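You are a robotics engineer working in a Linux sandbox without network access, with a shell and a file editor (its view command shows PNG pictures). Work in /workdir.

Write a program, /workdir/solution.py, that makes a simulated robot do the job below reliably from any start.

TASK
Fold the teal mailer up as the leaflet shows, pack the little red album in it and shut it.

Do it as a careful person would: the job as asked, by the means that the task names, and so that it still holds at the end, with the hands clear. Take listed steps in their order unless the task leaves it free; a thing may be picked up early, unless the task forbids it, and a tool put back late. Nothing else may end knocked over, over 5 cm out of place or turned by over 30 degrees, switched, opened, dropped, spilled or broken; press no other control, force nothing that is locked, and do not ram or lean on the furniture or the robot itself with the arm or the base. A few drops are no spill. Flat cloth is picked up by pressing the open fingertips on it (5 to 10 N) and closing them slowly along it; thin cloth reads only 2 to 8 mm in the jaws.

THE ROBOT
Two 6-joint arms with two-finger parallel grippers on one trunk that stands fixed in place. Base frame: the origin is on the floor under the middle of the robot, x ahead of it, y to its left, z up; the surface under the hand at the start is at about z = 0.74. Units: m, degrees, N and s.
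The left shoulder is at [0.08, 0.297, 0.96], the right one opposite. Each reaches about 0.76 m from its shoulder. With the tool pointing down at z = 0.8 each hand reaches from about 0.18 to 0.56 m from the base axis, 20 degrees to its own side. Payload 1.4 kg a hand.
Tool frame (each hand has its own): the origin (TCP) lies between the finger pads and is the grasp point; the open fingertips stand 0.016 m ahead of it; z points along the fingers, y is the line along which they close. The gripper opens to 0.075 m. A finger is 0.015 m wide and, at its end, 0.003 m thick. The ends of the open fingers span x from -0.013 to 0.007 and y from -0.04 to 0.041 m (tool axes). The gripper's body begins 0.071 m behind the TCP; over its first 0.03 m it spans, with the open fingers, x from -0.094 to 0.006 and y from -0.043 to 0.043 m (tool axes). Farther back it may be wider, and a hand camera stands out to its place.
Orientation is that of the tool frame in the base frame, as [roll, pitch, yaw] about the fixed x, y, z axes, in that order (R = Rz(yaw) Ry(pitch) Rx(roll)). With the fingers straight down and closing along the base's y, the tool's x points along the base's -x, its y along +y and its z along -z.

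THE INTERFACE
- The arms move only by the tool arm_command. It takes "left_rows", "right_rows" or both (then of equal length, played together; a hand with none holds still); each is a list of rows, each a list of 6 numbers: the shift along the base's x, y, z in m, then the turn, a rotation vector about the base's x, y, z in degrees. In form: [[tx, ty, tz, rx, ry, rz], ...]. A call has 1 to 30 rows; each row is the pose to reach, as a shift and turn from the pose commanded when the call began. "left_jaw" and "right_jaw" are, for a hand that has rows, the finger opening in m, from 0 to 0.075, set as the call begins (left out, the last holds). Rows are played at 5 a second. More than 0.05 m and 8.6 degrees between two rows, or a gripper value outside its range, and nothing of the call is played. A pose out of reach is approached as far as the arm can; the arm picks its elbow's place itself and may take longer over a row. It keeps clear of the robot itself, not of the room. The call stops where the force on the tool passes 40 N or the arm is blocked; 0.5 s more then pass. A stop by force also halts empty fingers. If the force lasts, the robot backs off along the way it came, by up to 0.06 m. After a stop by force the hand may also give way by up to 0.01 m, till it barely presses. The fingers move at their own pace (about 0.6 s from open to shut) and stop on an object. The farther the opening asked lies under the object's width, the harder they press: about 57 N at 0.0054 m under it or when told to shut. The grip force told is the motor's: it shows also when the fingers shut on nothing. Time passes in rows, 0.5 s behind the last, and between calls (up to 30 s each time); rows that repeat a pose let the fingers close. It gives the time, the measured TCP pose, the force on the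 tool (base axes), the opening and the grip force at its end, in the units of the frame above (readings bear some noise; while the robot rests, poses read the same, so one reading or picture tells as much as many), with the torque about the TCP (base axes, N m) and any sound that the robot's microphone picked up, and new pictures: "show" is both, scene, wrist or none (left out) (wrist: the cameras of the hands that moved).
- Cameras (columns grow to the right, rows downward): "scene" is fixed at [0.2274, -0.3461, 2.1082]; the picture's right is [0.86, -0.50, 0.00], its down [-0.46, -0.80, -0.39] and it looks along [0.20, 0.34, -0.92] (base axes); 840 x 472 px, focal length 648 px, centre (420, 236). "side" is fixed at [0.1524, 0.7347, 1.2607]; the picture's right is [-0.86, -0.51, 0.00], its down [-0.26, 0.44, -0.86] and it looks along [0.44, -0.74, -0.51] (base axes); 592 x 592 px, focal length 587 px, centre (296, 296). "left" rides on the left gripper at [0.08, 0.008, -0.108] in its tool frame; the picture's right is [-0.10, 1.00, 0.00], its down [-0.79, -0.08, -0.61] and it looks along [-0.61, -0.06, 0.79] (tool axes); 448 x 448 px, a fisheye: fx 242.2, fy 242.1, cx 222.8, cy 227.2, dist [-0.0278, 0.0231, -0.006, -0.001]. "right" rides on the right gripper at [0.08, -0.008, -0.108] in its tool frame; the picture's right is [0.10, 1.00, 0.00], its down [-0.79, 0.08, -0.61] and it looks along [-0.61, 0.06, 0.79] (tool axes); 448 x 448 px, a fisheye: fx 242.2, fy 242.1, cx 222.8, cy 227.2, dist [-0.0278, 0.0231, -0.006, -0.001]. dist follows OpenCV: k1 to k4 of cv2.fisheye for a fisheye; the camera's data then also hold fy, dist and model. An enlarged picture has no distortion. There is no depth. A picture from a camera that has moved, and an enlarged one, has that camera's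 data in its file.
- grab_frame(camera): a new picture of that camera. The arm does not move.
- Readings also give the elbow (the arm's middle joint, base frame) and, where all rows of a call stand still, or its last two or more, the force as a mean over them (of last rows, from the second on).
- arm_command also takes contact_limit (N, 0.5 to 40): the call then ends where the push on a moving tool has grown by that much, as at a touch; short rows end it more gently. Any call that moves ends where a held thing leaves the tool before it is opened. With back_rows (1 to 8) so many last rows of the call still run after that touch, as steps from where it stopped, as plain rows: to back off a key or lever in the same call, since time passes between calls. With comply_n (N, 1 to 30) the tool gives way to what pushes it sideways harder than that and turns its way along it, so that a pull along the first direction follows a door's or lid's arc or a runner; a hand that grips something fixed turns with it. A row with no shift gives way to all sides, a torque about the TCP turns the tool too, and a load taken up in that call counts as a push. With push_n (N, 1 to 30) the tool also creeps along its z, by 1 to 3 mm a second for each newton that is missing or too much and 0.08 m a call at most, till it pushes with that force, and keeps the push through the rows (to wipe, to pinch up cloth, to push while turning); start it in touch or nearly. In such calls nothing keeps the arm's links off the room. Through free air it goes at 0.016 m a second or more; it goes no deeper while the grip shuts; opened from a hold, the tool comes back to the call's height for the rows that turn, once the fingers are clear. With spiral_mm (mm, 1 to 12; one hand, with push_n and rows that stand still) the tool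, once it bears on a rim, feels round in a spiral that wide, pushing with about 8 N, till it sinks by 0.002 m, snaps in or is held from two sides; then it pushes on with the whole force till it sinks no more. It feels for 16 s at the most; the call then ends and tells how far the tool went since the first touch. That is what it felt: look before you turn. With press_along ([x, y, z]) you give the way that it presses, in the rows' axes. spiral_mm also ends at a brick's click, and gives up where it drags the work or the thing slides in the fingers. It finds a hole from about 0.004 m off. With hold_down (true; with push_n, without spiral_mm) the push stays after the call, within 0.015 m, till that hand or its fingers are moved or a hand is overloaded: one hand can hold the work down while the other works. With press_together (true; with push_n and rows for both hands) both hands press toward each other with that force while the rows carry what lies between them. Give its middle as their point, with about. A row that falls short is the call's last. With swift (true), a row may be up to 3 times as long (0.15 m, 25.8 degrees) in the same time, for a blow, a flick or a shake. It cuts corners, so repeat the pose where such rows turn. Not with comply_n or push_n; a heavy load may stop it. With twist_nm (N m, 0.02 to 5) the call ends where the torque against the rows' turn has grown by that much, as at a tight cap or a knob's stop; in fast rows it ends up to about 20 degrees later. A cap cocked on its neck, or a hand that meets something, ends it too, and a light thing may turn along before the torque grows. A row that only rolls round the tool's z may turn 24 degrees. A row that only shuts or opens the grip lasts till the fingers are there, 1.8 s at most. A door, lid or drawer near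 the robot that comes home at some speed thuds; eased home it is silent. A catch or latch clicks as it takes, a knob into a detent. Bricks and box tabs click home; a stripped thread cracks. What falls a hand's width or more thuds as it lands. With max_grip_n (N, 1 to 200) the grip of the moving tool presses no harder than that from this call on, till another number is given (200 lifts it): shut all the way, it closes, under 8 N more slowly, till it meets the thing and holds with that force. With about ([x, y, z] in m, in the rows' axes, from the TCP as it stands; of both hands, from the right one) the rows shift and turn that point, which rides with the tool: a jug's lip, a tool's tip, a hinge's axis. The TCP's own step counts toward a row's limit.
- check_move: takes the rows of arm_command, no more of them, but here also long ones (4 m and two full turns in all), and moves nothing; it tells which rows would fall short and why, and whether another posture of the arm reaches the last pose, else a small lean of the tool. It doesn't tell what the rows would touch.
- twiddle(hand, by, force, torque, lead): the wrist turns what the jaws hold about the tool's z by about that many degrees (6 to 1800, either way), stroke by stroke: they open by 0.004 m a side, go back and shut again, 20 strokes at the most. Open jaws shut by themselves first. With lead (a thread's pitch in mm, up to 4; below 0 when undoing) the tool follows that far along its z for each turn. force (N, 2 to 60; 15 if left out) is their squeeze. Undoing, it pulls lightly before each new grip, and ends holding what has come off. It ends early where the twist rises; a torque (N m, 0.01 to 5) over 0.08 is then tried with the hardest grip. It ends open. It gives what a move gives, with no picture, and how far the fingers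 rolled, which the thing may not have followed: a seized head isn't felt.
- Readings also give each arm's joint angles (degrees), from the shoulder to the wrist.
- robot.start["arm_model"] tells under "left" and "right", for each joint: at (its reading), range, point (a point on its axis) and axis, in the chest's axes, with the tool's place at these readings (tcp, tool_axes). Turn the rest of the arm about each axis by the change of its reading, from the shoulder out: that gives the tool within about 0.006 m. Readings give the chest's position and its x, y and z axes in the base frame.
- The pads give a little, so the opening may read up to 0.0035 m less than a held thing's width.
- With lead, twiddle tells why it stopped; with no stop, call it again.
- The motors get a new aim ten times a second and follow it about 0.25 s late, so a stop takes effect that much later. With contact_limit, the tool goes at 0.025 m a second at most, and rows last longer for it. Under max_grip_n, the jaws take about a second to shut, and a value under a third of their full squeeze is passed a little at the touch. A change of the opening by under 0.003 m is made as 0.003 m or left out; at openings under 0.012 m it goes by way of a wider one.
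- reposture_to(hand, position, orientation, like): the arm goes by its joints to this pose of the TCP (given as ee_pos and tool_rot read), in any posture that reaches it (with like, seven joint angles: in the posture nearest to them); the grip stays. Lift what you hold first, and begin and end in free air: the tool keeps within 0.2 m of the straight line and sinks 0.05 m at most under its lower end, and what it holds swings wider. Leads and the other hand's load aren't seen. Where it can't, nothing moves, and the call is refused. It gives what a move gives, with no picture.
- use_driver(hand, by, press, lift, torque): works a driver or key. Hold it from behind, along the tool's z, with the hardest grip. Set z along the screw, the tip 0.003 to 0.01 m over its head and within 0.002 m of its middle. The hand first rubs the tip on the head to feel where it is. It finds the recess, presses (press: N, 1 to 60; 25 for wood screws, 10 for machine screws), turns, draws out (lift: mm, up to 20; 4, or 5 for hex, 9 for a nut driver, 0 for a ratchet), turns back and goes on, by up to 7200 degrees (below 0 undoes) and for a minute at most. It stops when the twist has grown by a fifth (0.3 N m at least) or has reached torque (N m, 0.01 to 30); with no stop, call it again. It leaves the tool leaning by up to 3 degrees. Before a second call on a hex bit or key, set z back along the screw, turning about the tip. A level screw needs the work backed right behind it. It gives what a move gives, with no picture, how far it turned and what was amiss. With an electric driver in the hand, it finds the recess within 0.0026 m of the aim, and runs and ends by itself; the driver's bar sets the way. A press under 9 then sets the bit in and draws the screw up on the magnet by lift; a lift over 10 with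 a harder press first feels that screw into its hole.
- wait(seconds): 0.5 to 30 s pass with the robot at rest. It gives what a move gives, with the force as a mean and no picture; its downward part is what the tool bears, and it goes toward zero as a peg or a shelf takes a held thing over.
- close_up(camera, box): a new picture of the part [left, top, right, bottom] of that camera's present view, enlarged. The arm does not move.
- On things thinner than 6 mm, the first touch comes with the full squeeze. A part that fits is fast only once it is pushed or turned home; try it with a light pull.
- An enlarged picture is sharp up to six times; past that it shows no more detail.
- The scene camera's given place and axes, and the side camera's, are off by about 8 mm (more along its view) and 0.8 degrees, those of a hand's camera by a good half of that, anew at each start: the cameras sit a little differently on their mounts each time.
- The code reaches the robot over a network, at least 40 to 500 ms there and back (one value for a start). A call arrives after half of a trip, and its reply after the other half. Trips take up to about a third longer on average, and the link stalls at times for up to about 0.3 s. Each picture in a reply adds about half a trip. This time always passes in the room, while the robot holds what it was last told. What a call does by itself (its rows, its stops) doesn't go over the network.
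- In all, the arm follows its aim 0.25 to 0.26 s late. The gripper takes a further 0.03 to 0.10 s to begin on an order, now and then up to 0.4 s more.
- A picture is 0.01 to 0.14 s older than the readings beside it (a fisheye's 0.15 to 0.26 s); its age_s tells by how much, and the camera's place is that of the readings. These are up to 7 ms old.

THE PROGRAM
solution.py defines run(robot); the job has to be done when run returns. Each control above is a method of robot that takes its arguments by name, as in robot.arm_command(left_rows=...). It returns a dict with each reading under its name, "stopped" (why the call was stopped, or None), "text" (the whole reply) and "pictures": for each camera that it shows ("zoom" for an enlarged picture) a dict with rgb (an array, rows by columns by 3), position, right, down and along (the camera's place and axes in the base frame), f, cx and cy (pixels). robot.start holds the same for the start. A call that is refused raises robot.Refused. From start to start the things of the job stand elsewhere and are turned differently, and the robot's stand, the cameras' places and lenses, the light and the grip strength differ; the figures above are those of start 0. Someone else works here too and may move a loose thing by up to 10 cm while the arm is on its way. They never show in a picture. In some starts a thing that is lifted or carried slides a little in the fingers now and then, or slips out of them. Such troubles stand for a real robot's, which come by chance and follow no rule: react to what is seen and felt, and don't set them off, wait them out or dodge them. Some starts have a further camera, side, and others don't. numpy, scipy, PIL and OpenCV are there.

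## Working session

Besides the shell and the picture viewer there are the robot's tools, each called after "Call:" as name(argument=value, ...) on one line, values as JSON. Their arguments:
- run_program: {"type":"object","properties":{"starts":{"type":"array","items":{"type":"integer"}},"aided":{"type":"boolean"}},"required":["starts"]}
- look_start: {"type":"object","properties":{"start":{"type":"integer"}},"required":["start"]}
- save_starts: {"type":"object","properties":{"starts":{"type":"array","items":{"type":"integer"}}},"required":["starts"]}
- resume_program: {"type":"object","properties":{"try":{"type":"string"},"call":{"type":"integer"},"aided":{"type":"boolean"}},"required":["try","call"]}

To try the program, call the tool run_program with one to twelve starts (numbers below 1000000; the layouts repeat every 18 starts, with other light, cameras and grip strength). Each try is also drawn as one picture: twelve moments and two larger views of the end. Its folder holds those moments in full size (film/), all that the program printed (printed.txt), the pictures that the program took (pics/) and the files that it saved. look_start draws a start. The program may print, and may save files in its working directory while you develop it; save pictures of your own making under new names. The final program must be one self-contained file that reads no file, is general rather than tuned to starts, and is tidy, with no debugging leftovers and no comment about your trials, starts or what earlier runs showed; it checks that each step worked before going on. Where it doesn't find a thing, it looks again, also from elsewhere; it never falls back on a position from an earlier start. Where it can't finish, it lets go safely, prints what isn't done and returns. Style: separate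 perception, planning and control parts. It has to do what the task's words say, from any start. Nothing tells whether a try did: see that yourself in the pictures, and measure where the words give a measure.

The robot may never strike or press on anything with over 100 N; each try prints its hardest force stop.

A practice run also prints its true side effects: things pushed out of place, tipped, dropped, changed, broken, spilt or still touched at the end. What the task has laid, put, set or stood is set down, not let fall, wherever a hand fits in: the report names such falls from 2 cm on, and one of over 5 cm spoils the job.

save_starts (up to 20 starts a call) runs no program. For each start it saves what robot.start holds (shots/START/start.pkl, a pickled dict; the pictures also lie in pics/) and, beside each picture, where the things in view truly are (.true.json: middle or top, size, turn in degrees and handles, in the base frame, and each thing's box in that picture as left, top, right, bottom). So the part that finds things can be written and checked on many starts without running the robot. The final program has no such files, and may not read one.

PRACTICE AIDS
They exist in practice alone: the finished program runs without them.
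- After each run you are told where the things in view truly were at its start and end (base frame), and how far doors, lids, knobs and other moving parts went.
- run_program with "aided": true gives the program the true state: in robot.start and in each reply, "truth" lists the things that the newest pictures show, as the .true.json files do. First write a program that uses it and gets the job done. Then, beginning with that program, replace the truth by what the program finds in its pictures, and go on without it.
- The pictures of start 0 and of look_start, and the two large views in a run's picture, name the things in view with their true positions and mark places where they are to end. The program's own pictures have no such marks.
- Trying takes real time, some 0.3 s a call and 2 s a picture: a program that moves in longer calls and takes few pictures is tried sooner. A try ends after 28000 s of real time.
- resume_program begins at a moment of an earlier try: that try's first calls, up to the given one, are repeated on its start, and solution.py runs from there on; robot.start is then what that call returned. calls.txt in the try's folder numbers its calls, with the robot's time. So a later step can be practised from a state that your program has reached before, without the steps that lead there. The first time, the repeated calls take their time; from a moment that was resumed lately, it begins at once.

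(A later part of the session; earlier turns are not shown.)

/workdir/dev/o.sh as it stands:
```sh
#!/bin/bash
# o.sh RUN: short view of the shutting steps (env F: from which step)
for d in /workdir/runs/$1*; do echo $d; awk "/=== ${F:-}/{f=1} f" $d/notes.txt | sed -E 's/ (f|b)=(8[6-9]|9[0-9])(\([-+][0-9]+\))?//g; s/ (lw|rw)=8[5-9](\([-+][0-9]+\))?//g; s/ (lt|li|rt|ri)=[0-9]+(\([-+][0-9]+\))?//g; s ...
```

```bash
cd /workdir; wc -l src/*; cat src/e_plan.py
```

```text
      0 src/__pycache__
     78 src/a_math.py
    146 src/b_mailer.py
    115 src/c_arm.py
    331 src/d_see.py
    175 src/e_plan.py
    188 src/f_control.py
    232 src/g_job.py
    357 src/h_fold.py
    382 src/i_shut.py
     61 src/j_run.py
   2065 total
from d_see import *


def tool(lean, toward, x_heading):
    """Fingers down, then leaned so that they point toward one azimuth; the tool's x began along the other."""
    return turn(cross(bearing(toward), EZ) * lean) @ frame(-EZ, bearing(x_heading))


def hand_tool(hand, lean, toward, x_heading):
    """As tool for the right hand, mirrored for the left."""
    return tool(lean, toward, x_heading) if hand == "right" else tool(lean, 180 - toward, 180 - x_heading)


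def pad(opening):
    """The end of the finger on the tool's y side; a negative opening gives the other one."""
    return vec(-2, opening / 2, 16)


def at(box, point, R, tip=TIP, force=ZERO):
    """The pose with its tip at a point; point, orientation and force are in the mailer's frame."""
    R = box.axes @ R
    return Pose(box.origin + box.axes @ np.asarray(point, float) - R @ tip, R, box.axes @ np.asarray(force, float))


def reach_out(hand, point, lean, force=ZERO):
    """Fingertips at a point of the base frame, leaning away from the hand's shoulder."""
    out = azimuth(point - SHOULDER[hand])
    R = tool(lean, out, out + 180)
    return Pose(point - R @ TIP, R, np.asarray(force, float))


def drawn_back(pose, distance):
    return Pose(pose.p - pose.R[:, 2] * distance, pose.R)


def shifted(pose, shift):
    return Pose(pose.p + shift, pose.R, pose.force)


def landing(pose):
    """The last millimetres down to a pose that bears on something, slowly, and only then its force."""
    return [Pose(pose.p + up * EZ, pose.R) for up in (12, 8, 4, 0)] + [pose]


def halfway(hand, start, goal):
    """Between two poses, turned the way round that the joints allow."""
    return Pose((start.p + goal.p) / 2, linkage(hand, (joints(hand, start) + joints(hand, goal)) / 2)[0].R)


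def above_table(pose, opening):
    """Raised as far as is needed to keep the hand off the table."""
    return shifted(pose, max(0, TABLE + 7 - hand_points(pose, opening)[:, 2].min()) * EZ)


def rest_pose(hand):
    return reach_out(hand, vec(260, -400 * SIDE[hand], 905), 0)


class Pinch(namedtuple("Pinch", "panel x y heading flip z", defaults=[CARD / 2])):
    """A grip on a panel: place of the TCP and heading of the fingers in the flat blank; flip is the side of the tool's y."""

    def pose(self, box, force=ZERO):
        R, t = box.frames()[self.panel]
        z, y = bearing(self.heading), self.flip * EZ
        return Pose(R @ vec(self.x, self.y, self.z) + t, R @ np.array([cross(y, z), y, z]).T, box.axes @ np.asarray(force, float))

    def as_held(self, box, pose):
        R, t = box.frames()[self.panel]
        x, y, _ = (pose.p - t) @ R
        return self._replace(x=x, y=y, heading=self.heading + wrap(azimuth(pose.R[:, 2] @ R) - self.heading))


def plan_way(hand, start, goal, opening, things, other_hand, room=25.0):
    """Poses that lead through free air from start to goal, and what is left of the cost of coming near anything."""
    trees = cKDTree(things), cKDTree(other_hand)
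    q0, q1, rotation = joints(hand, start), joints(hand, goal), turn_of(goal.R @ start.R.T)
    tips = start.p + start.R @ TIP, goal.p + goal.R @ TIP

    def way(x, by_joints):
        for t in np.linspace(0, 1, 13)[1:]:
            s = np.clip((t - x[6]) / (1 - x[6] - x[7]), 0, 1)
            R = linkage(hand, q0 + (q1 - q0) * s)[0].R if by_joints and t < 1 else turn(rotation * s) @ start.R
            detour = [np.interp(t, [0, 0.25, 0.75, 1], [0, a, b, 0]) for a, b in zip(x[:3], x[3:6])]
            yield Pose(tips[0] * (1 - t) + tips[1] * t + detour - R @ TIP, R)

    def gaps(pose):
        points = hand_points(pose, opening)
        body = np.vstack([points, wrist_points(hand, pose)])
        return vec(trees[0].query(body, distance_upper_bound=room)[0].min(),
                   trees[1].query(body, distance_upper_bound=room + 15)[0].min() - 15,
                   points[:, 2].min() - TABLE + 5, trunk_gap(points), 4 * margin(hand, pose))

    def cost(x, by_joints, bound):
        total, q = (norm(x[:3]) + norm(x[3:6])) / 330, q0
        for pose in list(way(x, by_joints))[:-1]:
            before, q = q, joints(hand, pose)
            total += max(0, np.abs(q - before).max() - 25) / 5 + 10 * np.sum(np.maximum(0, 1 - gaps(pose) / room) ** 2)
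            if total > bound:
                break
        return total

    best = (1e9, None, None)
    for by_joints in (False, True):
        for up in (0, 50, 100):
            x = vec(0, 0, up, 0, 0, up, 0.1, 0.1)
            best = min(best, (cost(x, by_joints, best[0]), x, by_joints), key=lambda entry: entry[0])
    random = np.random.default_rng(0)
    for _ in range(150):
        if best[0] < 0.8:
            break
        x = best[1] + random.normal(size=8) * np.repeat([30, 0.1], [6, 2]) * (random.random(8) < 0.5)
        x[6:] = np.clip(x[6:], 0, 0.4)
        by_joints = best[2] ^ (random.random() < 0.15)
        best = min(best, (cost(x, by_joints, best[0]), x, by_joints), key=lambda entry: entry[0])
    return list(way(*best[1:])), best[0]


def freedom(hand, pose, opening=0.0, other_hand=None):
    """Millimetres of room toward the robot's body and its joint limits."""
    room = 4 * margin(hand, pose)
    if room > 0:
        points = hand_points(pose, opening)
        room = min(room, trunk_gap(points))
        if other_hand is not None:
            room = min(room, cKDTree(other_hand).query(points)[0].min() - 15)
    return room


def survey_poses(hand, box, random):
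    """Endless varied poses over the work place from which the hand's camera sees the flat mailer."""
    middle = box.origin + 50 * box.axes[:, 1]
    while True:
        R = turn(-90 * EZ) @ hand_tool(hand, random.uniform(0, 60), random.uniform(60, 260), random.uniform(-180, 180))
        tip = random.uniform([280, -110 - 40 * SIDE[hand], TABLE + 60], [500, 190 - 40 * SIDE[hand], TABLE + 150])
        pose = Pose(tip - R @ TIP, R)
        sight = middle - pose.p - R @ vec(80, 0, -108)
        if unit(sight) @ R @ vec(-0.61, 0, 0.79) > 0.8 and norm(sight) > 200 and freedom(hand, pose, 75) > 40:
            points = hand_points(pose, 75)
            if points[:, 2].min() > TABLE + 50 and points[:, 0].max() < 560:
                yield pose


def drag_plan(box, goal):
    """A spot on the flat blank and a lean for each hand's fingertips, and the mailer's states on the way."""
    steps = int(max(norm(goal.origin - box.origin) / 20, abs(goal["yaw"] - box["yaw"]) / 8)) + 1
    states = [box.toward(goal, share) for share in np.linspace(0, 1, steps + 1)]

    def room(choice):
        least = 70
        for state in states[:-1:2] + states[-1:]:
            left, right = (reach_out(hand, state.origin + state.axes @ spot, lean) for hand, (spot, lean) in zip(HANDS, choice))
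            least = min(least, freedom("left", left), freedom("right", right, 0, hand_points(left, 0)))
        return least

    lefts = [(vec(x, y, CARD), lean) for x, y in ((-125, 0), (-110, 85), (-50, 150), (-30, 205)) for lean in (20, 12, 5)]
    rights = [(vec(x, y, CARD), lean) for x, y in ((120, 0), (165, 10)) for lean in (20, 35)]
    return dict(zip(HANDS, max(((a, b) for a in lefts for b in rights), key=room))), states


def dragging_posture(hand, points):
    """Poses for the fingertips at all the points. They slip on what they lean over by more than 45 degrees."""
    def touch(point, force=ZERO, *, lean, aside, roll):
        out = azimuth(point - SHOULDER[hand]) + aside
        R = tool(lean, out, out + 180 + roll)
        return Pose(point - R @ TIP, R, force)

    choices = [partial(touch, lean=lean, aside=aside, roll=roll)
               for roll, aside in ((0, 0), (60, 0), (90, 15), (105, 10)) for lean in (10, 15, 20, 25, 30, 35, 39, 42)]
    return max(choices, key=lambda choice: min(26, *(margin(hand, choice(point)) for point in points)))


def near_corner(album, hand):
    """From the middle of the album's cover to the spot on it that the hand reaches best."""
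    axes, half = turn(album.yaw * EZ), vec(*ALBUM_SIZE[:2], 48) / 2 - 24
    return axes @ np.clip(unit(SHOULDER[hand] - album.centre) @ axes * 32, -half, half)wc: src/__pycache__: Is a directory
```

```bash
cd /workdir; cat src/g_job.py
```

```text
from f_control import *

WORK_PLACE = flat_mailer(380, 70, -80)
ALBUM_PARKING = vec(600, -185, TABLE + ALBUM_SIZE[2])


class Bench:
    """What is known of the things on the table, and the moves that all steps share."""

    def __init__(self, robot):
        self.hands = Hands(robot)
        self.eyes = Eyes(robot, self.hands)
        self.box, self.album = None, None
        self.grips, self.locked = {}, set()
        self.attempt = 0

    def varied(self, *values):
        """Another value for each attempt at a stage."""
        return values[self.attempt % len(values)]

    def things(self):
        points = [np.full((1, 3), 1e4)]
        if self.box is not None:
            points.append(self.box.cloud())
        if self.album is not None:
            corners = album_corners(self.album)
            points += [np.linspace(a, b, 8) for a in corners[:4] for b in corners[:4]]
        return np.vstack(points)

    def travel(self, hand, goal, jaw=None, settle=False):
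        """Through free air, round the things and the other hand."""
        arm, other = self.hands[hand], self.hands[OTHER[hand]]
        obstacle = np.vstack([hand_points(other.pose, other.opening), wrist_points(other.hand, other.pose)])
        for room in (25, 45, 70):
            with suppress(Halt):
                way, _ = plan_way(hand, arm.aim, goal, max(arm.jaw, jaw or 0), self.things(), obstacle, room)
                self.hands.go(hand, way, jaw, step=35, swing=8)
                if settle:
                    self.hands.settle(hand)
                return
        raise Setback(f"the {hand} hand found no way")

    def rest(self, *hands):
        for hand in hands:
            if norm(self.hands[hand].aim.p - rest_pose(hand).p) > 20:
                self.travel(hand, rest_pose(hand))

    def find_flat(self, hands=()):
        """Search the whole table for the flat mailer, with the hands' cameras too if the fixed ones don't show it."""
        views = [self.eyes.enlarged(camera, vec((150, -250, TABLE), (150, 450, TABLE), (750, 450, TABLE), (750, -250, TABLE)))
                 for camera in self.eyes.fixed] + [self.eyes.wrist(hand) for hand in hands]
        box, share = find_flat_mailer(views)
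        if share < 0.55 and not hands:
            for hand in HANDS:
                self.travel(hand, reach_out(hand, vec(330, -150 * SIDE[hand], TABLE + 230), 5))
            return self.find_flat(HANDS)
        require(share > 0.5, "the flat mailer was not found")
        self.box = fit_edges(views, box, dict(x=30, y=30, yaw=10), (8, 0.8), (20, 12, 8, 5, 3)).box

    def look(self, hands=HANDS, unless=(), **spread):
        """Update the mailer's state; spread names what is less certain than usual, unless lists other angles that it may have."""
        usual = dict(x=5, y=5, z=0.7, yaw=2, pitch=0.7, roll=0.7, **{name: 2.5 for name in HINGES if name not in self.locked})
        spread = {**usual, **{name.replace("_", " "): sigma for name, sigma in spread.items()}}
        guesses = [self.box.but(angles) for angles in ({}, *unless)]
        views = self.eyes.views(self.box, hands)
        fit = best_fit(views, [fit_mailer(views, guess, spread) for guess in guesses])
        if fit.agreeing < 150 or bare_share(views, fit.box) > 0.22:
            seen(views, fit, spread)
            views = self.eyes.views(self.box, hands, 160)
            guesses += [relocate(views, guess) for guess in guesses]
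            fit = best_fit(views, [fit_mailer(views, guess, {**spread, "x": 10, "y": 10, "yaw": 6}) for guess in guesses])
        seen(views, fit, spread)
        require(fit.agreeing > 40, "the mailer was not seen")
        self.box = fit.box
        self.grips = {hand: grip.as_held(self.box, self.hands[hand].pose) for hand, grip in self.grips.items()}
        return self.box

    def confirm(self):
        """Look again after the hands have travelled to the loose mailer."""
        before, box = self.box, self.look(x=10, y=10, yaw=6)
        require(norm(box.origin - before.origin) < 15 and abs(box["yaw"] - before["yaw"]) < 8, "the mailer was moved")
        return box

    def fingertip(self, hand, tip=TIP):
        """Where it is, in the mailer's frame."""
        pose = self.hands[hand].pose
        return self.box.own(pose.p + pose.R @ tip)

    def close_on(self, grips, thickness=(1.2, 4.0), **options):
        self.hands.grip(dict.fromkeys(grips, 0), **options)
        for hand, grip in grips.items():
            require(thickness[0] < self.hands[hand].opening < thickness[1], f"the {hand} hand missed the {grip.panel} panel")
            self.grips[hand] = grip

    def let_go(self, hand, opening):
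        self.grips.pop(hand, None)
        self.hands.go(hand, self.hands[hand].aim._replace(force=ZERO), opening, hold=4, max_grip_n=200)

    def release(self, hand, opening, distance=60):
        self.let_go(hand, opening)
        self.hands.go(hand, drawn_back(self.hands[hand].aim, distance), step=15, hold=0)

    def withdraw(self, hand):
        """From wherever the hand is to its resting place."""
        arm = self.hands[hand]
        arm.contact = TIP
        if norm(arm.aim.p - rest_pose(hand).p) > 20:
            with suppress(Halt):
                self.release(hand, min(75, arm.opening + 20) if arm.opening > 1.2 else 0, 50)
            self.rest(hand)
        self.grips.pop(hand, None)

    def carry(self, states, forces=lambda hand, state: ZERO, step=14, **options):
        """Take the mailer through the states with the hands that hold it."""
        self.hands.move({hand: [above_table(grip.pose(state, forces(hand, state)), 3) for state in states]
                         for hand, grip in self.grips.items()}, step=step, **options)
        self.box = states[-1]
        for hand in self.grips:
            require(self.hands[hand].opening > 1.2, f"the card slipped out of the {hand} hand")

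    def toward(self, goal, count=None):
        count = count or int(max(abs(goal[name] - self.box[name]) for name in goal if name not in "xyz") / 12) + 1
        return [self.box.toward(goal, share) for share in np.arange(1, count + 1) / count]

    def hold_down(self, hand, point, R, force):
        self.travel(hand, at(self.box, point + 40 * EZ, R), jaw=0)
        self.hands.go(hand, landing(at(self.box, point, R, force=-force * EZ)), step=12)

    def lift_off(self, hand, height=45):
        pose = self.hands[hand].aim._replace(force=ZERO)
        self.hands.go(hand, [pose, shifted(pose, height * EZ)], step=15, hold=0)

    def find_album(self, hands=()):
        place = vec((300, -350, TABLE), (300, 100, TABLE), (850, 100, TABLE), (850, -350, TABLE))
        if self.album is not None:
            place = self.album.centre + 110 * np.array([EX, EY, -EX, -EY])
        album = find_album([self.eyes.enlarged("scene", place)] + [self.eyes.wrist(hand) for hand in hands])
        for point in (vec(480, -200, TABLE + 200), vec(480, -50, TABLE + 200), vec(380, -150, TABLE + 200)):
            if album is None:
                self.travel("right", reach_out("right", point, 20))
                album = find_album([self.eyes.snap("scene"), self.eyes.wrist("right")])
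        require(album is not None, "the album was not found")
        self.album = album
        return album


def calibrate(bench):
    """Learn the errors of arms and cameras by looking at the flat mailer from many sides."""
    hands, eyes = bench.hands, bench.eyes
    bench.rest(*HANDS)
    bench.find_flat()
    box, random, sightings = bench.box, np.random.default_rng(1), {hand: [] for hand in HANDS}
    eyes.align("scene", box)
    for hand in HANDS:
        arm, poses = hands[hand], survey_poses(hand, box, random)
        waiting = [next(poses) for _ in range(13)]
        while waiting:
            nearest = min(range(len(waiting)), key=lambda i: norm(joints(hand, waiting[i]) - joints(hand, arm.aim)))
            bench.travel(hand, waiting.pop(nearest), jaw=75)
            view = eyes.snap(hand)
            nominal = view.position, view.axes
            view.position, view.axes = arm.errors.true_camera(*nominal, arm.reading, arm.travel)
            if found := sight_camera(view, box):
                sightings[hand].append(Sighting(arm.reading, arm.travel, nominal, *found))
        require(len(sightings[hand]) >= 8, f"the {hand} hand's camera did not see the mailer")
        bench.rest(hand)
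    after = fit_edges([eyes.enlarged("scene", box.cloud())], box, dict(x=30, y=30, yaw=10))
    require(after.agreeing > 100 and norm(after.box.origin - box.origin) < 3, "the mailer was moved")
    errors, bench.box, misfit = solve_arm_errors(sightings, box)
    require(misfit < 1.5, "the pictures of the mailer disagree")
    for hand in HANDS:
        hands[hand].errors = errors[hand]
        hands[hand].aim = hands[hand].pose
    for camera in list(eyes.fixed):
        if not eyes.align(camera, bench.box) and camera != "scene":
            del eyes.fixed[camera]


def slide_album(bench, goal):
    """Put the closed fingertips on the album and draw it along the table."""
    hands, hand = bench.hands, "right"
    for tries in range(6):
        top = bench.album.centre + EZ * ALBUM_SIZE[2] / 2
        if norm(top - goal) < 25:
            return
        require(tries < 5, "the album could not be slid")
        inward = near_corner(bench.album, hand) if norm(top - SHOULDER[hand]) > 700 else ZERO
        start, end, press = top + inward, goal + inward, -6 * EZ
        touch = dragging_posture(hand, [start + 40 * EZ, start, end])
        bench.travel(hand, touch(start + 40 * EZ), jaw=75, settle=True)
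        if norm(bench.find_album([hand]).centre + EZ * ALBUM_SIZE[2] / 2 - top) > 20:
            continue
        hands.grip({hand: 0})
        hands.go(hand, landing(touch(start, press)), step=10)
        way = [touch(point, press + 2.5 * unit(end - start)) for point in np.linspace(start, end, 6)[1:]]
        say('pressed', hand)
        hands.go(hand, way[0], step=4, hold=0)
        say('drawn', hand)
        hands.go(hand, way[1:] + [touch(end), touch(end + 60 * EZ)], step=12)
        hands.grip({hand: 75})
        bench.album = bench.album._replace(centre=goal - EZ * ALBUM_SIZE[2] / 2)
        bench.find_album([hand])


def lay_out(bench):
    """Make room, and draw the flat mailer to where both hands can work on it."""
    hands = bench.hands
    for _ in range(4):
        bench.rest(*HANDS)
        bench.find_flat()
        box = bench.look((), z=0.01, pitch=0.01, roll=0.01, left_top=8).level()
        spots, states = drag_plan(box, WORK_PLACE)
        swept = np.vstack([state.cloud() for state in states + [flat_mailer(350, 30, -55), flat_mailer(360, 50, -100)]])
        album = bench.find_album()
        if album.centre[0] < 560 or cKDTree(swept).query(album.centre)[0] < 70:
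            slide_album(bench, ALBUM_PARKING)
        if norm(box.origin - WORK_PLACE.origin) < 20 and abs(box["yaw"] - WORK_PLACE["yaw"]) < 6:
            return

        def touch(hand, state, up=0, force=ZERO):
            return reach_out(hand, state.origin + state.axes @ spots[hand][0] + up * EZ, spots[hand][1], force)

        for hand in HANDS:
            bench.travel(hand, touch(hand, box, 35), jaw=0)
        if norm(bench.look(x=20, y=20, yaw=6).origin - box.origin) > 8:
            continue
        hands.move({hand: landing(touch(hand, box, force=-8 * EZ)) for hand in HANDS}, step=12)
        hands.move({hand: [touch(hand, b, force=5.5 * unit((touch(hand, b).p - touch(hand, a).p) * [1, 1, 0]) - 8 * EZ)
                           for a, b in zip(states, states[1:])] for hand in HANDS}, step=10)
        bench.box = WORK_PLACE
        hands.move({hand: [touch(hand, WORK_PLACE, force=-4 * EZ), touch(hand, WORK_PLACE, 60)] for hand in HANDS}, step=12)
    raise Setback("the mailer could not be drawn to the work place")
```

```bash
cd /workdir; cat src/c_arm.py src/f_control.py; F=lay_out N=40 dev/o.sh 145_start323
```

```text
from a_math import *

HANDS = ("left", "right")
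SIDE = {"left": -1, "right": 1}
OTHER = {"left": "right", "right": "left"}
SHOULDER = {"left": vec(60, 300, 960), "right": vec(60, -300, 960)}
LIMITS = np.array([[-140, 140], [-88, 118], [22, 175], [-88, 88], [-88, 88], [-118, 118.0]])
UPPER_ARM, FOREARM, WRIST, ELBOW_BEND = 264.0, 252.2, 74.1, 13.76
WRIST_TO_TCP = vec(44, 0, 166.2)
TIP = vec(-2, 0, 15.5)
BACKLASH = vec(0.17, 0.1, 0.1, 0.1, 0.1, 0.1)

Pose = namedtuple("Pose", "p R force", defaults=[ZERO])


def joints(hand, pose):
    """Azimuth, shoulder, elbow, wrist pitch, wrist yaw and roll. Too far a pose gives an elbow beyond its limit."""
    wrist = pose.p - pose.R @ WRIST_TO_TCP - SHOULDER[hand]
    heading = azimuth(wrist)
    R = turn(-EZ * heading) @ pose.R
    pitch = np.degrees(np.arctan2(R[0, 2], R[2, 2])) % 360
    out, up = np.hypot(*wrist[:2]) - 20 - WRIST * sin(pitch), wrist[2] - WRIST * cos(pitch)
    c = (out ** 2 + up ** 2 - UPPER_ARM ** 2 - FOREARM ** 2) / (2 * UPPER_ARM * FOREARM)
    elbow = np.degrees(np.arccos(max(c, -1)) if c < 1 else 1 - c)
    bend = max(elbow, LIMITS[2, 0] - ELBOW_BEND)
    shoulder = azimuth((up, out)) - azimuth((UPPER_ARM + FOREARM * cos(bend), FOREARM * sin(bend)))
    x = vec(cos(pitch), 0, -sin(pitch))
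    return vec(heading, shoulder, elbow + ELBOW_BEND, pitch - shoulder - bend - ELBOW_BEND,
               np.degrees(np.arcsin(np.clip(R[1, 2], -1, 1))), azimuth((R[:, 0] @ x, R[:, 0] @ cross(R[:, 2], x))))


def linkage(hand, q):
    """The tool's pose, and a point and the axis of each joint."""
    pitch = q[1] + q[2] + q[3]
    links = [vec(sin(a), 0, cos(a)) for a in (q[1], q[1] + q[2] - ELBOW_BEND, pitch)]
    points = np.cumsum([ZERO, 20 * EX, UPPER_ARM * links[0], FOREARM * links[1], WRIST * links[2], ZERO], 0)
    z, x0 = links[2] * cos(q[4]) + EY * sin(q[4]), vec(cos(pitch), 0, -sin(pitch))
    x = x0 * cos(q[5]) + cross(z, x0) * sin(q[5])
    A = turn(EZ * q[0])
    R, points = A @ np.array([x, cross(z, x), z]).T, points @ A.T + SHOULDER[hand]
    return Pose(points[4] + R @ WRIST_TO_TCP, R), points, np.array([EZ, EY, EY, EY, -x0, z]) @ A.T


def margin(hand, pose):
    """Degrees from the nearest joint limit."""
    q = joints(hand, pose)
    return min((q - LIMITS[:, 0]).min(), (LIMITS[:, 1] - q).min())


class ArmErrors:
    """How an arm differs from its readings: joint zeros, shift and tilt of its foot, seat of its camera."""

    USUAL = vec(0, 1, 0, 0, 0, 0, 0, 0, 0, 0, -1, 0, 0, 0, 0, 0, 0)
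    SPREAD = vec(0.6, 0.8, 0.5, 2, 2, 2, 8, 5, 5, 0.4, 0.4, 5, 5, 5, 0.5, 0.5, 0.5)

    def __init__(self, hand, values=np.zeros(17)):
        self.hand, self.zeros, self.shift, self.seat = hand, values[:6], values[6:9], values[11:]
        self.tilt = turn([*values[9:11], 0])

    def true_pose(self, reading, travel):
        """travel holds the sign of each joint's last motion."""
        q = joints(self.hand, reading)
        read, true = linkage(self.hand, q)[0], linkage(self.hand, q + self.zeros - BACKLASH * travel)[0]
        p, R = reading.p + true.p - read.p, true.R @ read.R.T @ reading.R
        return Pose(self.tilt @ (p - SHOULDER[self.hand]) + SHOULDER[self.hand] + self.shift, self.tilt @ R)

    def read_joints(self, pose):
        p = self.tilt.T @ (pose.p - self.shift - SHOULDER[self.hand]) + SHOULDER[self.hand]
        return joints(self.hand, Pose(p, self.tilt.T @ pose.R)) - self.zeros

    def true_camera(self, position, axes, reading, travel):
        true = self.true_pose(reading, travel)
        R = true.R @ reading.R.T
        return true.p + R @ (position - reading.p + axes @ self.seat[:3]), R @ axes @ turn(self.seat[3:])


def block(near, far, step):
    """Points on the frustum between two rectangles, each given as x0, x1, y0, y1, z."""
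    points, layers = [], np.linspace(near, far, int(abs(near[4] - far[4]) / step) + 2)
    for x0, x1, y0, y1, z in layers:
        for x in np.linspace(x0, x1, int((x1 - x0) / step) + 2):
            points += [(x, y, z) for y in np.linspace(y0, y1, int((y1 - y0) / step) + 2)
                       if x in (x0, x1) or y in (y0, y1) or z in (near[4], far[4])]
    return np.array(points)


def tube(a, b, radius, step=16):
    around = np.linspace(0, 360, max(3, int(6.3 * radius / step)), endpoint=False)
    ring = np.c_[cos(around), sin(around), 0 * around] @ frame(b - a, vec(3, 5, 8)).T * radius
    return np.vstack([(np.linspace(a, b, int(norm(b - a) / step) + 2)[:, None] + ring).reshape(-1, 3), a, b])


FINGER = np.vstack([block((-8, 5, 0, 2.5, 16), (-35, 6, 0, 11, -20), 8), block((-35, 6, 0, 11, -20), (-60, 6, 0, 26, -48), 14),
                    block((-60, 6, 0, 26, -48), (-94, 6, 0, 26, -58), 16), block((-94, 6, 0, 26, -58), (-94, 6, 0, 26, -75), 18)])
PALM = np.vstack([block((-94, 6, -43, 43, -71), (-94, 6, -43, 43, -95), 16), tube(vec(-44, 0, -90), vec(-44, 0, -195), 30),
                  block((70, 98, -20, 20, -100), (70, 98, -20, 20, -130), 15), tube(vec(-15, 0, -140), vec(80, 0, -120), 7),
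                  block((-95, -70, -12, 12, -95), (-95, -70, -12, 12, -125), 15)])


def hand_points(pose, opening):
    finger = FINGER + EY * opening / 2
    return np.vstack([finger, finger * [1, -1, 1], PALM]) @ pose.R.T + pose.p


def wrist_points(hand, pose):
    _, points, axes = linkage(hand, joints(hand, pose))
    return np.vstack([tube(points[4] + 20 * axes[4], points[4] + 85 * axes[4], 32),
                      tube(points[3] + 40 * axes[4], points[4] + 40 * axes[4], 35),
                      tube(points[3] - 35 * axes[3], points[3] + 35 * axes[3], 35), tube(points[2], points[3], 35, 25)])


def trunk_gap(points):
    """Least distance to the plate that carries the arms."""
    outside = np.maximum(np.maximum(vec(-100, -390, 850) - points, points - vec(135, 390, 895)), 0)
    return np.linalg.norm(outside, axis=1).min()
from e_plan import *

FRICTION = vec(0.2, 1.25, 0.8, 0.6, 0.7, 0.55)
STIFFNESS = vec(80, 80, 80, 10, 10, 10) * 1000 * np.pi / 180


class Arm:
    """What is known of one arm. aim is the true pose that is wanted; command is what the motors were told for it."""

    def __init__(self, hand, reply):
        self.hand, self.errors = hand, ArmErrors(hand, ArmErrors.USUAL)
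        self.travel, self.trim, self.contact = np.zeros(6), np.zeros(6), TIP
        self.read(reply)
        self.jaw = self.opening
        self.forget_command()

    def read(self, reply):
        R = Rotation.from_euler("xyz", reply[f"{self.hand}_tool_rot"], degrees=True).as_matrix()
        self.reading = Pose(1000 * np.array(reply[f"{self.hand}_ee_pos"], float), R)
        self.opening = 1000 * reply[f"{self.hand}_grip_width"]
        self.posture = [float(angle) for angle in reply[f"{self.hand}_joint angles"]]

    @property
    def pose(self):
        return self.errors.true_pose(self.reading, self.travel)

    def forget_command(self):
        self.command, self.aim, self.trim = self.reading, self.pose, np.zeros(6)

    def joint_error(self):
        return self.errors.read_joints(self.pose) - self.errors.read_joints(self.aim)

    def commands(self, aims):
        """Lead each aim by the joints' friction, and by their give under the force that is to be exerted."""
        before, last, commands = self.errors.read_joints(self.aim), self.command, []
        for aim in aims:
            q = self.errors.read_joints(aim)
            self.travel = np.where(np.abs(q - before) > 0.02, np.sign(q - before), self.travel)
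            _, points, axes = linkage(self.hand, q)
            give = np.cross(axes, aim.p + aim.R @ self.contact - points) @ aim.force / STIFFNESS
            led = q + (FRICTION + BACKLASH) * self.travel + give + self.trim
            p, R, _ = linkage(self.hand, np.clip(led, LIMITS[:, 0] - [0, 0, 4, 0, 0, 0], LIMITS[:, 1]))[0]
            shift, rotation = p - last.p, turn_of(R @ last.R.T)
            last = Pose(last.p + shift * min(1, 48 / (norm(shift) + 1e-9)), turn(rotation * min(1, 8.4 / (norm(rotation) + 1e-9))) @ last.R)
            commands.append(last)
            before = q
        return commands


class Hands:
    """Moves both arms through true poses."""

    def __init__(self, robot):
        self.robot, self.heard = robot, ""
        self.arms = {hand: Arm(hand, robot.start) for hand in HANDS}

    def __getitem__(self, hand):
        return self.arms[hand]

    def take(self, reply):
        for arm in self.arms.values():
            arm.read(reply)
        return self.listen(reply)

    def listen(self, reply):
        self.heard += "".join(re.findall(r"heard:.*", reply["text"]))
        return reply

    def wait(self, seconds):
        self.take(self.robot.wait(seconds=seconds))

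    def move(self, ways, jaws=(), step=25, swing=6, rows=1, hold=2, **options):
        """ways gives a pose or a list of poses for each hand; each leg takes at least so many rows."""
        jaws = dict(jaws)
        ways = {**{hand: self[hand].aim for hand in jaws}, **ways}
        ways = {hand: [self[hand].aim] + ([way] if isinstance(way, Pose) else list(way)) for hand, way in ways.items()}
        aims = {hand: [] for hand in ways}
        for i in range(1, max(map(len, ways.values()))):
            legs = {hand: (way[min(i - 1, len(way) - 1)], way[min(i, len(way) - 1)]) for hand, way in ways.items()}
            n = int(np.ceil(max(max(norm(b.p - a.p) / step, norm(turn_of(b.R @ a.R.T)) / swing, norm(b.force - a.force) / 3, rows)
                                for a, b in legs.values()) - 1e-6))
            for hand, (a, b) in legs.items():
                rotation = turn_of(b.R @ a.R.T)
                aims[hand] += [Pose(a.p + (b.p - a.p) * t, turn(rotation * t) @ a.R, a.force + (b.force - a.force) * t)
                               for t in np.arange(1, n + 1) / n]
        aims = {hand: way + way[-1:] * hold for hand, way in aims.items()}
        for first in range(0, max(map(len, aims.values())), 30):
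            self.play({hand: way[first:first + 30] for hand, way in aims.items()}, jaws, options)

    def play(self, aims, jaws, options, chances=2):
        """One call to the robot. It is taken up again if it only stopped because open jaws lost touch with card."""
        arguments, commands = dict(options), {hand: self[hand].commands(way) for hand, way in aims.items()}
        for hand, way in commands.items():
            start = self[hand].command
            arguments[f"{hand}_rows"] = [np.r_[(pose.p - start.p) / 1000, turn_of(pose.R @ start.R.T)].tolist() for pose in way]
            if hand in jaws:
                self[hand].jaw = jaws[hand]
                arguments[f"{hand}_jaw"] = jaws[hand] / 1000
        try:
            reply = self.take(self.robot.arm_command(**arguments))
        except self.robot.Refused as refusal:
            raise Setback(f"a move was refused: {refusal}") from refusal
        if reason := reply["stopped"]:
            ways = {hand: aims.get(hand, [self[hand].aim] * max(map(len, aims.values()))) for hand in HANDS}
            for arm in self.arms.values():
                arm.forget_command()
            brushed = re.search(r"row (\d+) \((left|right) hand\): the held thing", reason)
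            if chances and brushed and self[brushed[2]].jaw > 0:
                return self.play({hand: way[int(brushed[1]) - 1:] for hand, way in ways.items()}, jaws, options, chances - 1)
            raise (Halt if "held thing" in reason or "blocked" in reason else Setback)(reason)
        short = {hand: int(row) for hand, row in re.findall(r"(left|right) hand out of reach[^:]*: row (\d+)", reply["text"])}
        last = min(short.values(), default=0) - 1
        for hand in aims:
            self[hand].command, self[hand].aim = commands[hand][last], aims[hand][last]
        for hand in short:
            self.anchor(hand)
        if short:
            raise Halt(f"the {' and '.join(short)} hand fell short")

    def anchor(self, hand):
        """After a move that fell short, make the commanded pose the present one."""
        arm = self[hand]
        angles = Rotation.from_matrix(arm.reading.R).as_euler("xyz", degrees=True).tolist()
        with suppress(self.robot.Refused):
            self.take(self.robot.reposture_to(hand=hand, position=(arm.reading.p / 1000).tolist(), orientation=angles, like=arm.posture))
        arm.forget_command()

    def go(self, hand, way, jaw=None, **options):
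        self.move({hand: way}, {} if jaw is None else {hand: jaw}, **options)

    def grip(self, jaws, **options):
        self.move({}, jaws, hold=4, **options)

    def settle(self, *hands, tolerance=2.0):
        """Take out what is left of the error, in free air."""
        for _ in range(3):
            off = [self[h] for h in hands if norm(self[h].pose.p - self[h].aim.p) > tolerance
                   or norm(turn_of(self[h].pose.R @ self[h].aim.R.T)) > 1.5]
            if not off:
                return
            for arm in off:
                error = arm.joint_error()
                large = np.abs(error) > 0.15
                arm.travel = np.where(large, -np.sign(error), arm.travel)
                arm.trim = np.clip(arm.trim - 0.7 * error * large, -1.5, 1.5)
            self.move({arm.hand: arm.aim for arm in off})


class Eyes:
    """Takes pictures and corrects their cameras' places."""

    def __init__(self, robot, hands):
        self.robot, self.hands = robot, hands
        self.fixed = {name: View(picture) for name, picture in robot.start["pictures"].items() if name in ("scene", "side")}
        self.offsets = {name: np.zeros(6) for name in self.fixed}

    def snap(self, camera):
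        return View(self.hands.listen(self.robot.grab_frame(camera=camera))["pictures"][camera])

    def wrist(self, hand):
        view, arm = self.snap(hand), self.hands[hand]
        view.position, view.axes = arm.errors.true_camera(view.position, view.axes, arm.reading, arm.travel)
        return view

    def enlarged(self, camera, points, border=45):
        """A fixed camera's picture of the part of its view that holds the points, or of all of it."""
        whole = self.fixed[camera]
        pixels, edge = whole.project(points), border * whole.density(points.mean(0))
        box = np.clip([pixels.min(0) - edge, pixels.max(0) + edge], 0, whole.size[::-1]).astype(int)
        if (box[1] - box[0]).min() < 30:
            view = self.snap(camera)
        else:
            view = View(self.hands.listen(self.robot.close_up(camera=camera, box=box.ravel().tolist()))["pictures"]["zoom"])
        view.move(self.offsets[camera])
        return view

    def align(self, camera, box):
        """Correct a fixed camera's place by the flat mailer; tells whether it saw enough of it."""
        self.offsets[camera] = np.zeros(6)
        fit = fit_edges([self.enlarged(camera, box.cloud())], box, {}, (10, 1), (35, 25, 15, 8, 5, 3, 3))
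        self.offsets[camera] = fit.offsets[0]
        return fit.agreeing > 100

    def views(self, box, hands=HANDS, border=45):
        views = [self.enlarged(camera, box.cloud(), border) for camera in self.fixed] + [self.wrist(hand) for hand in hands]
        for view in views:
            view.scale = max(view.density(box.origin), 1.2)
        return views
/workdir/runs/145_start323
```

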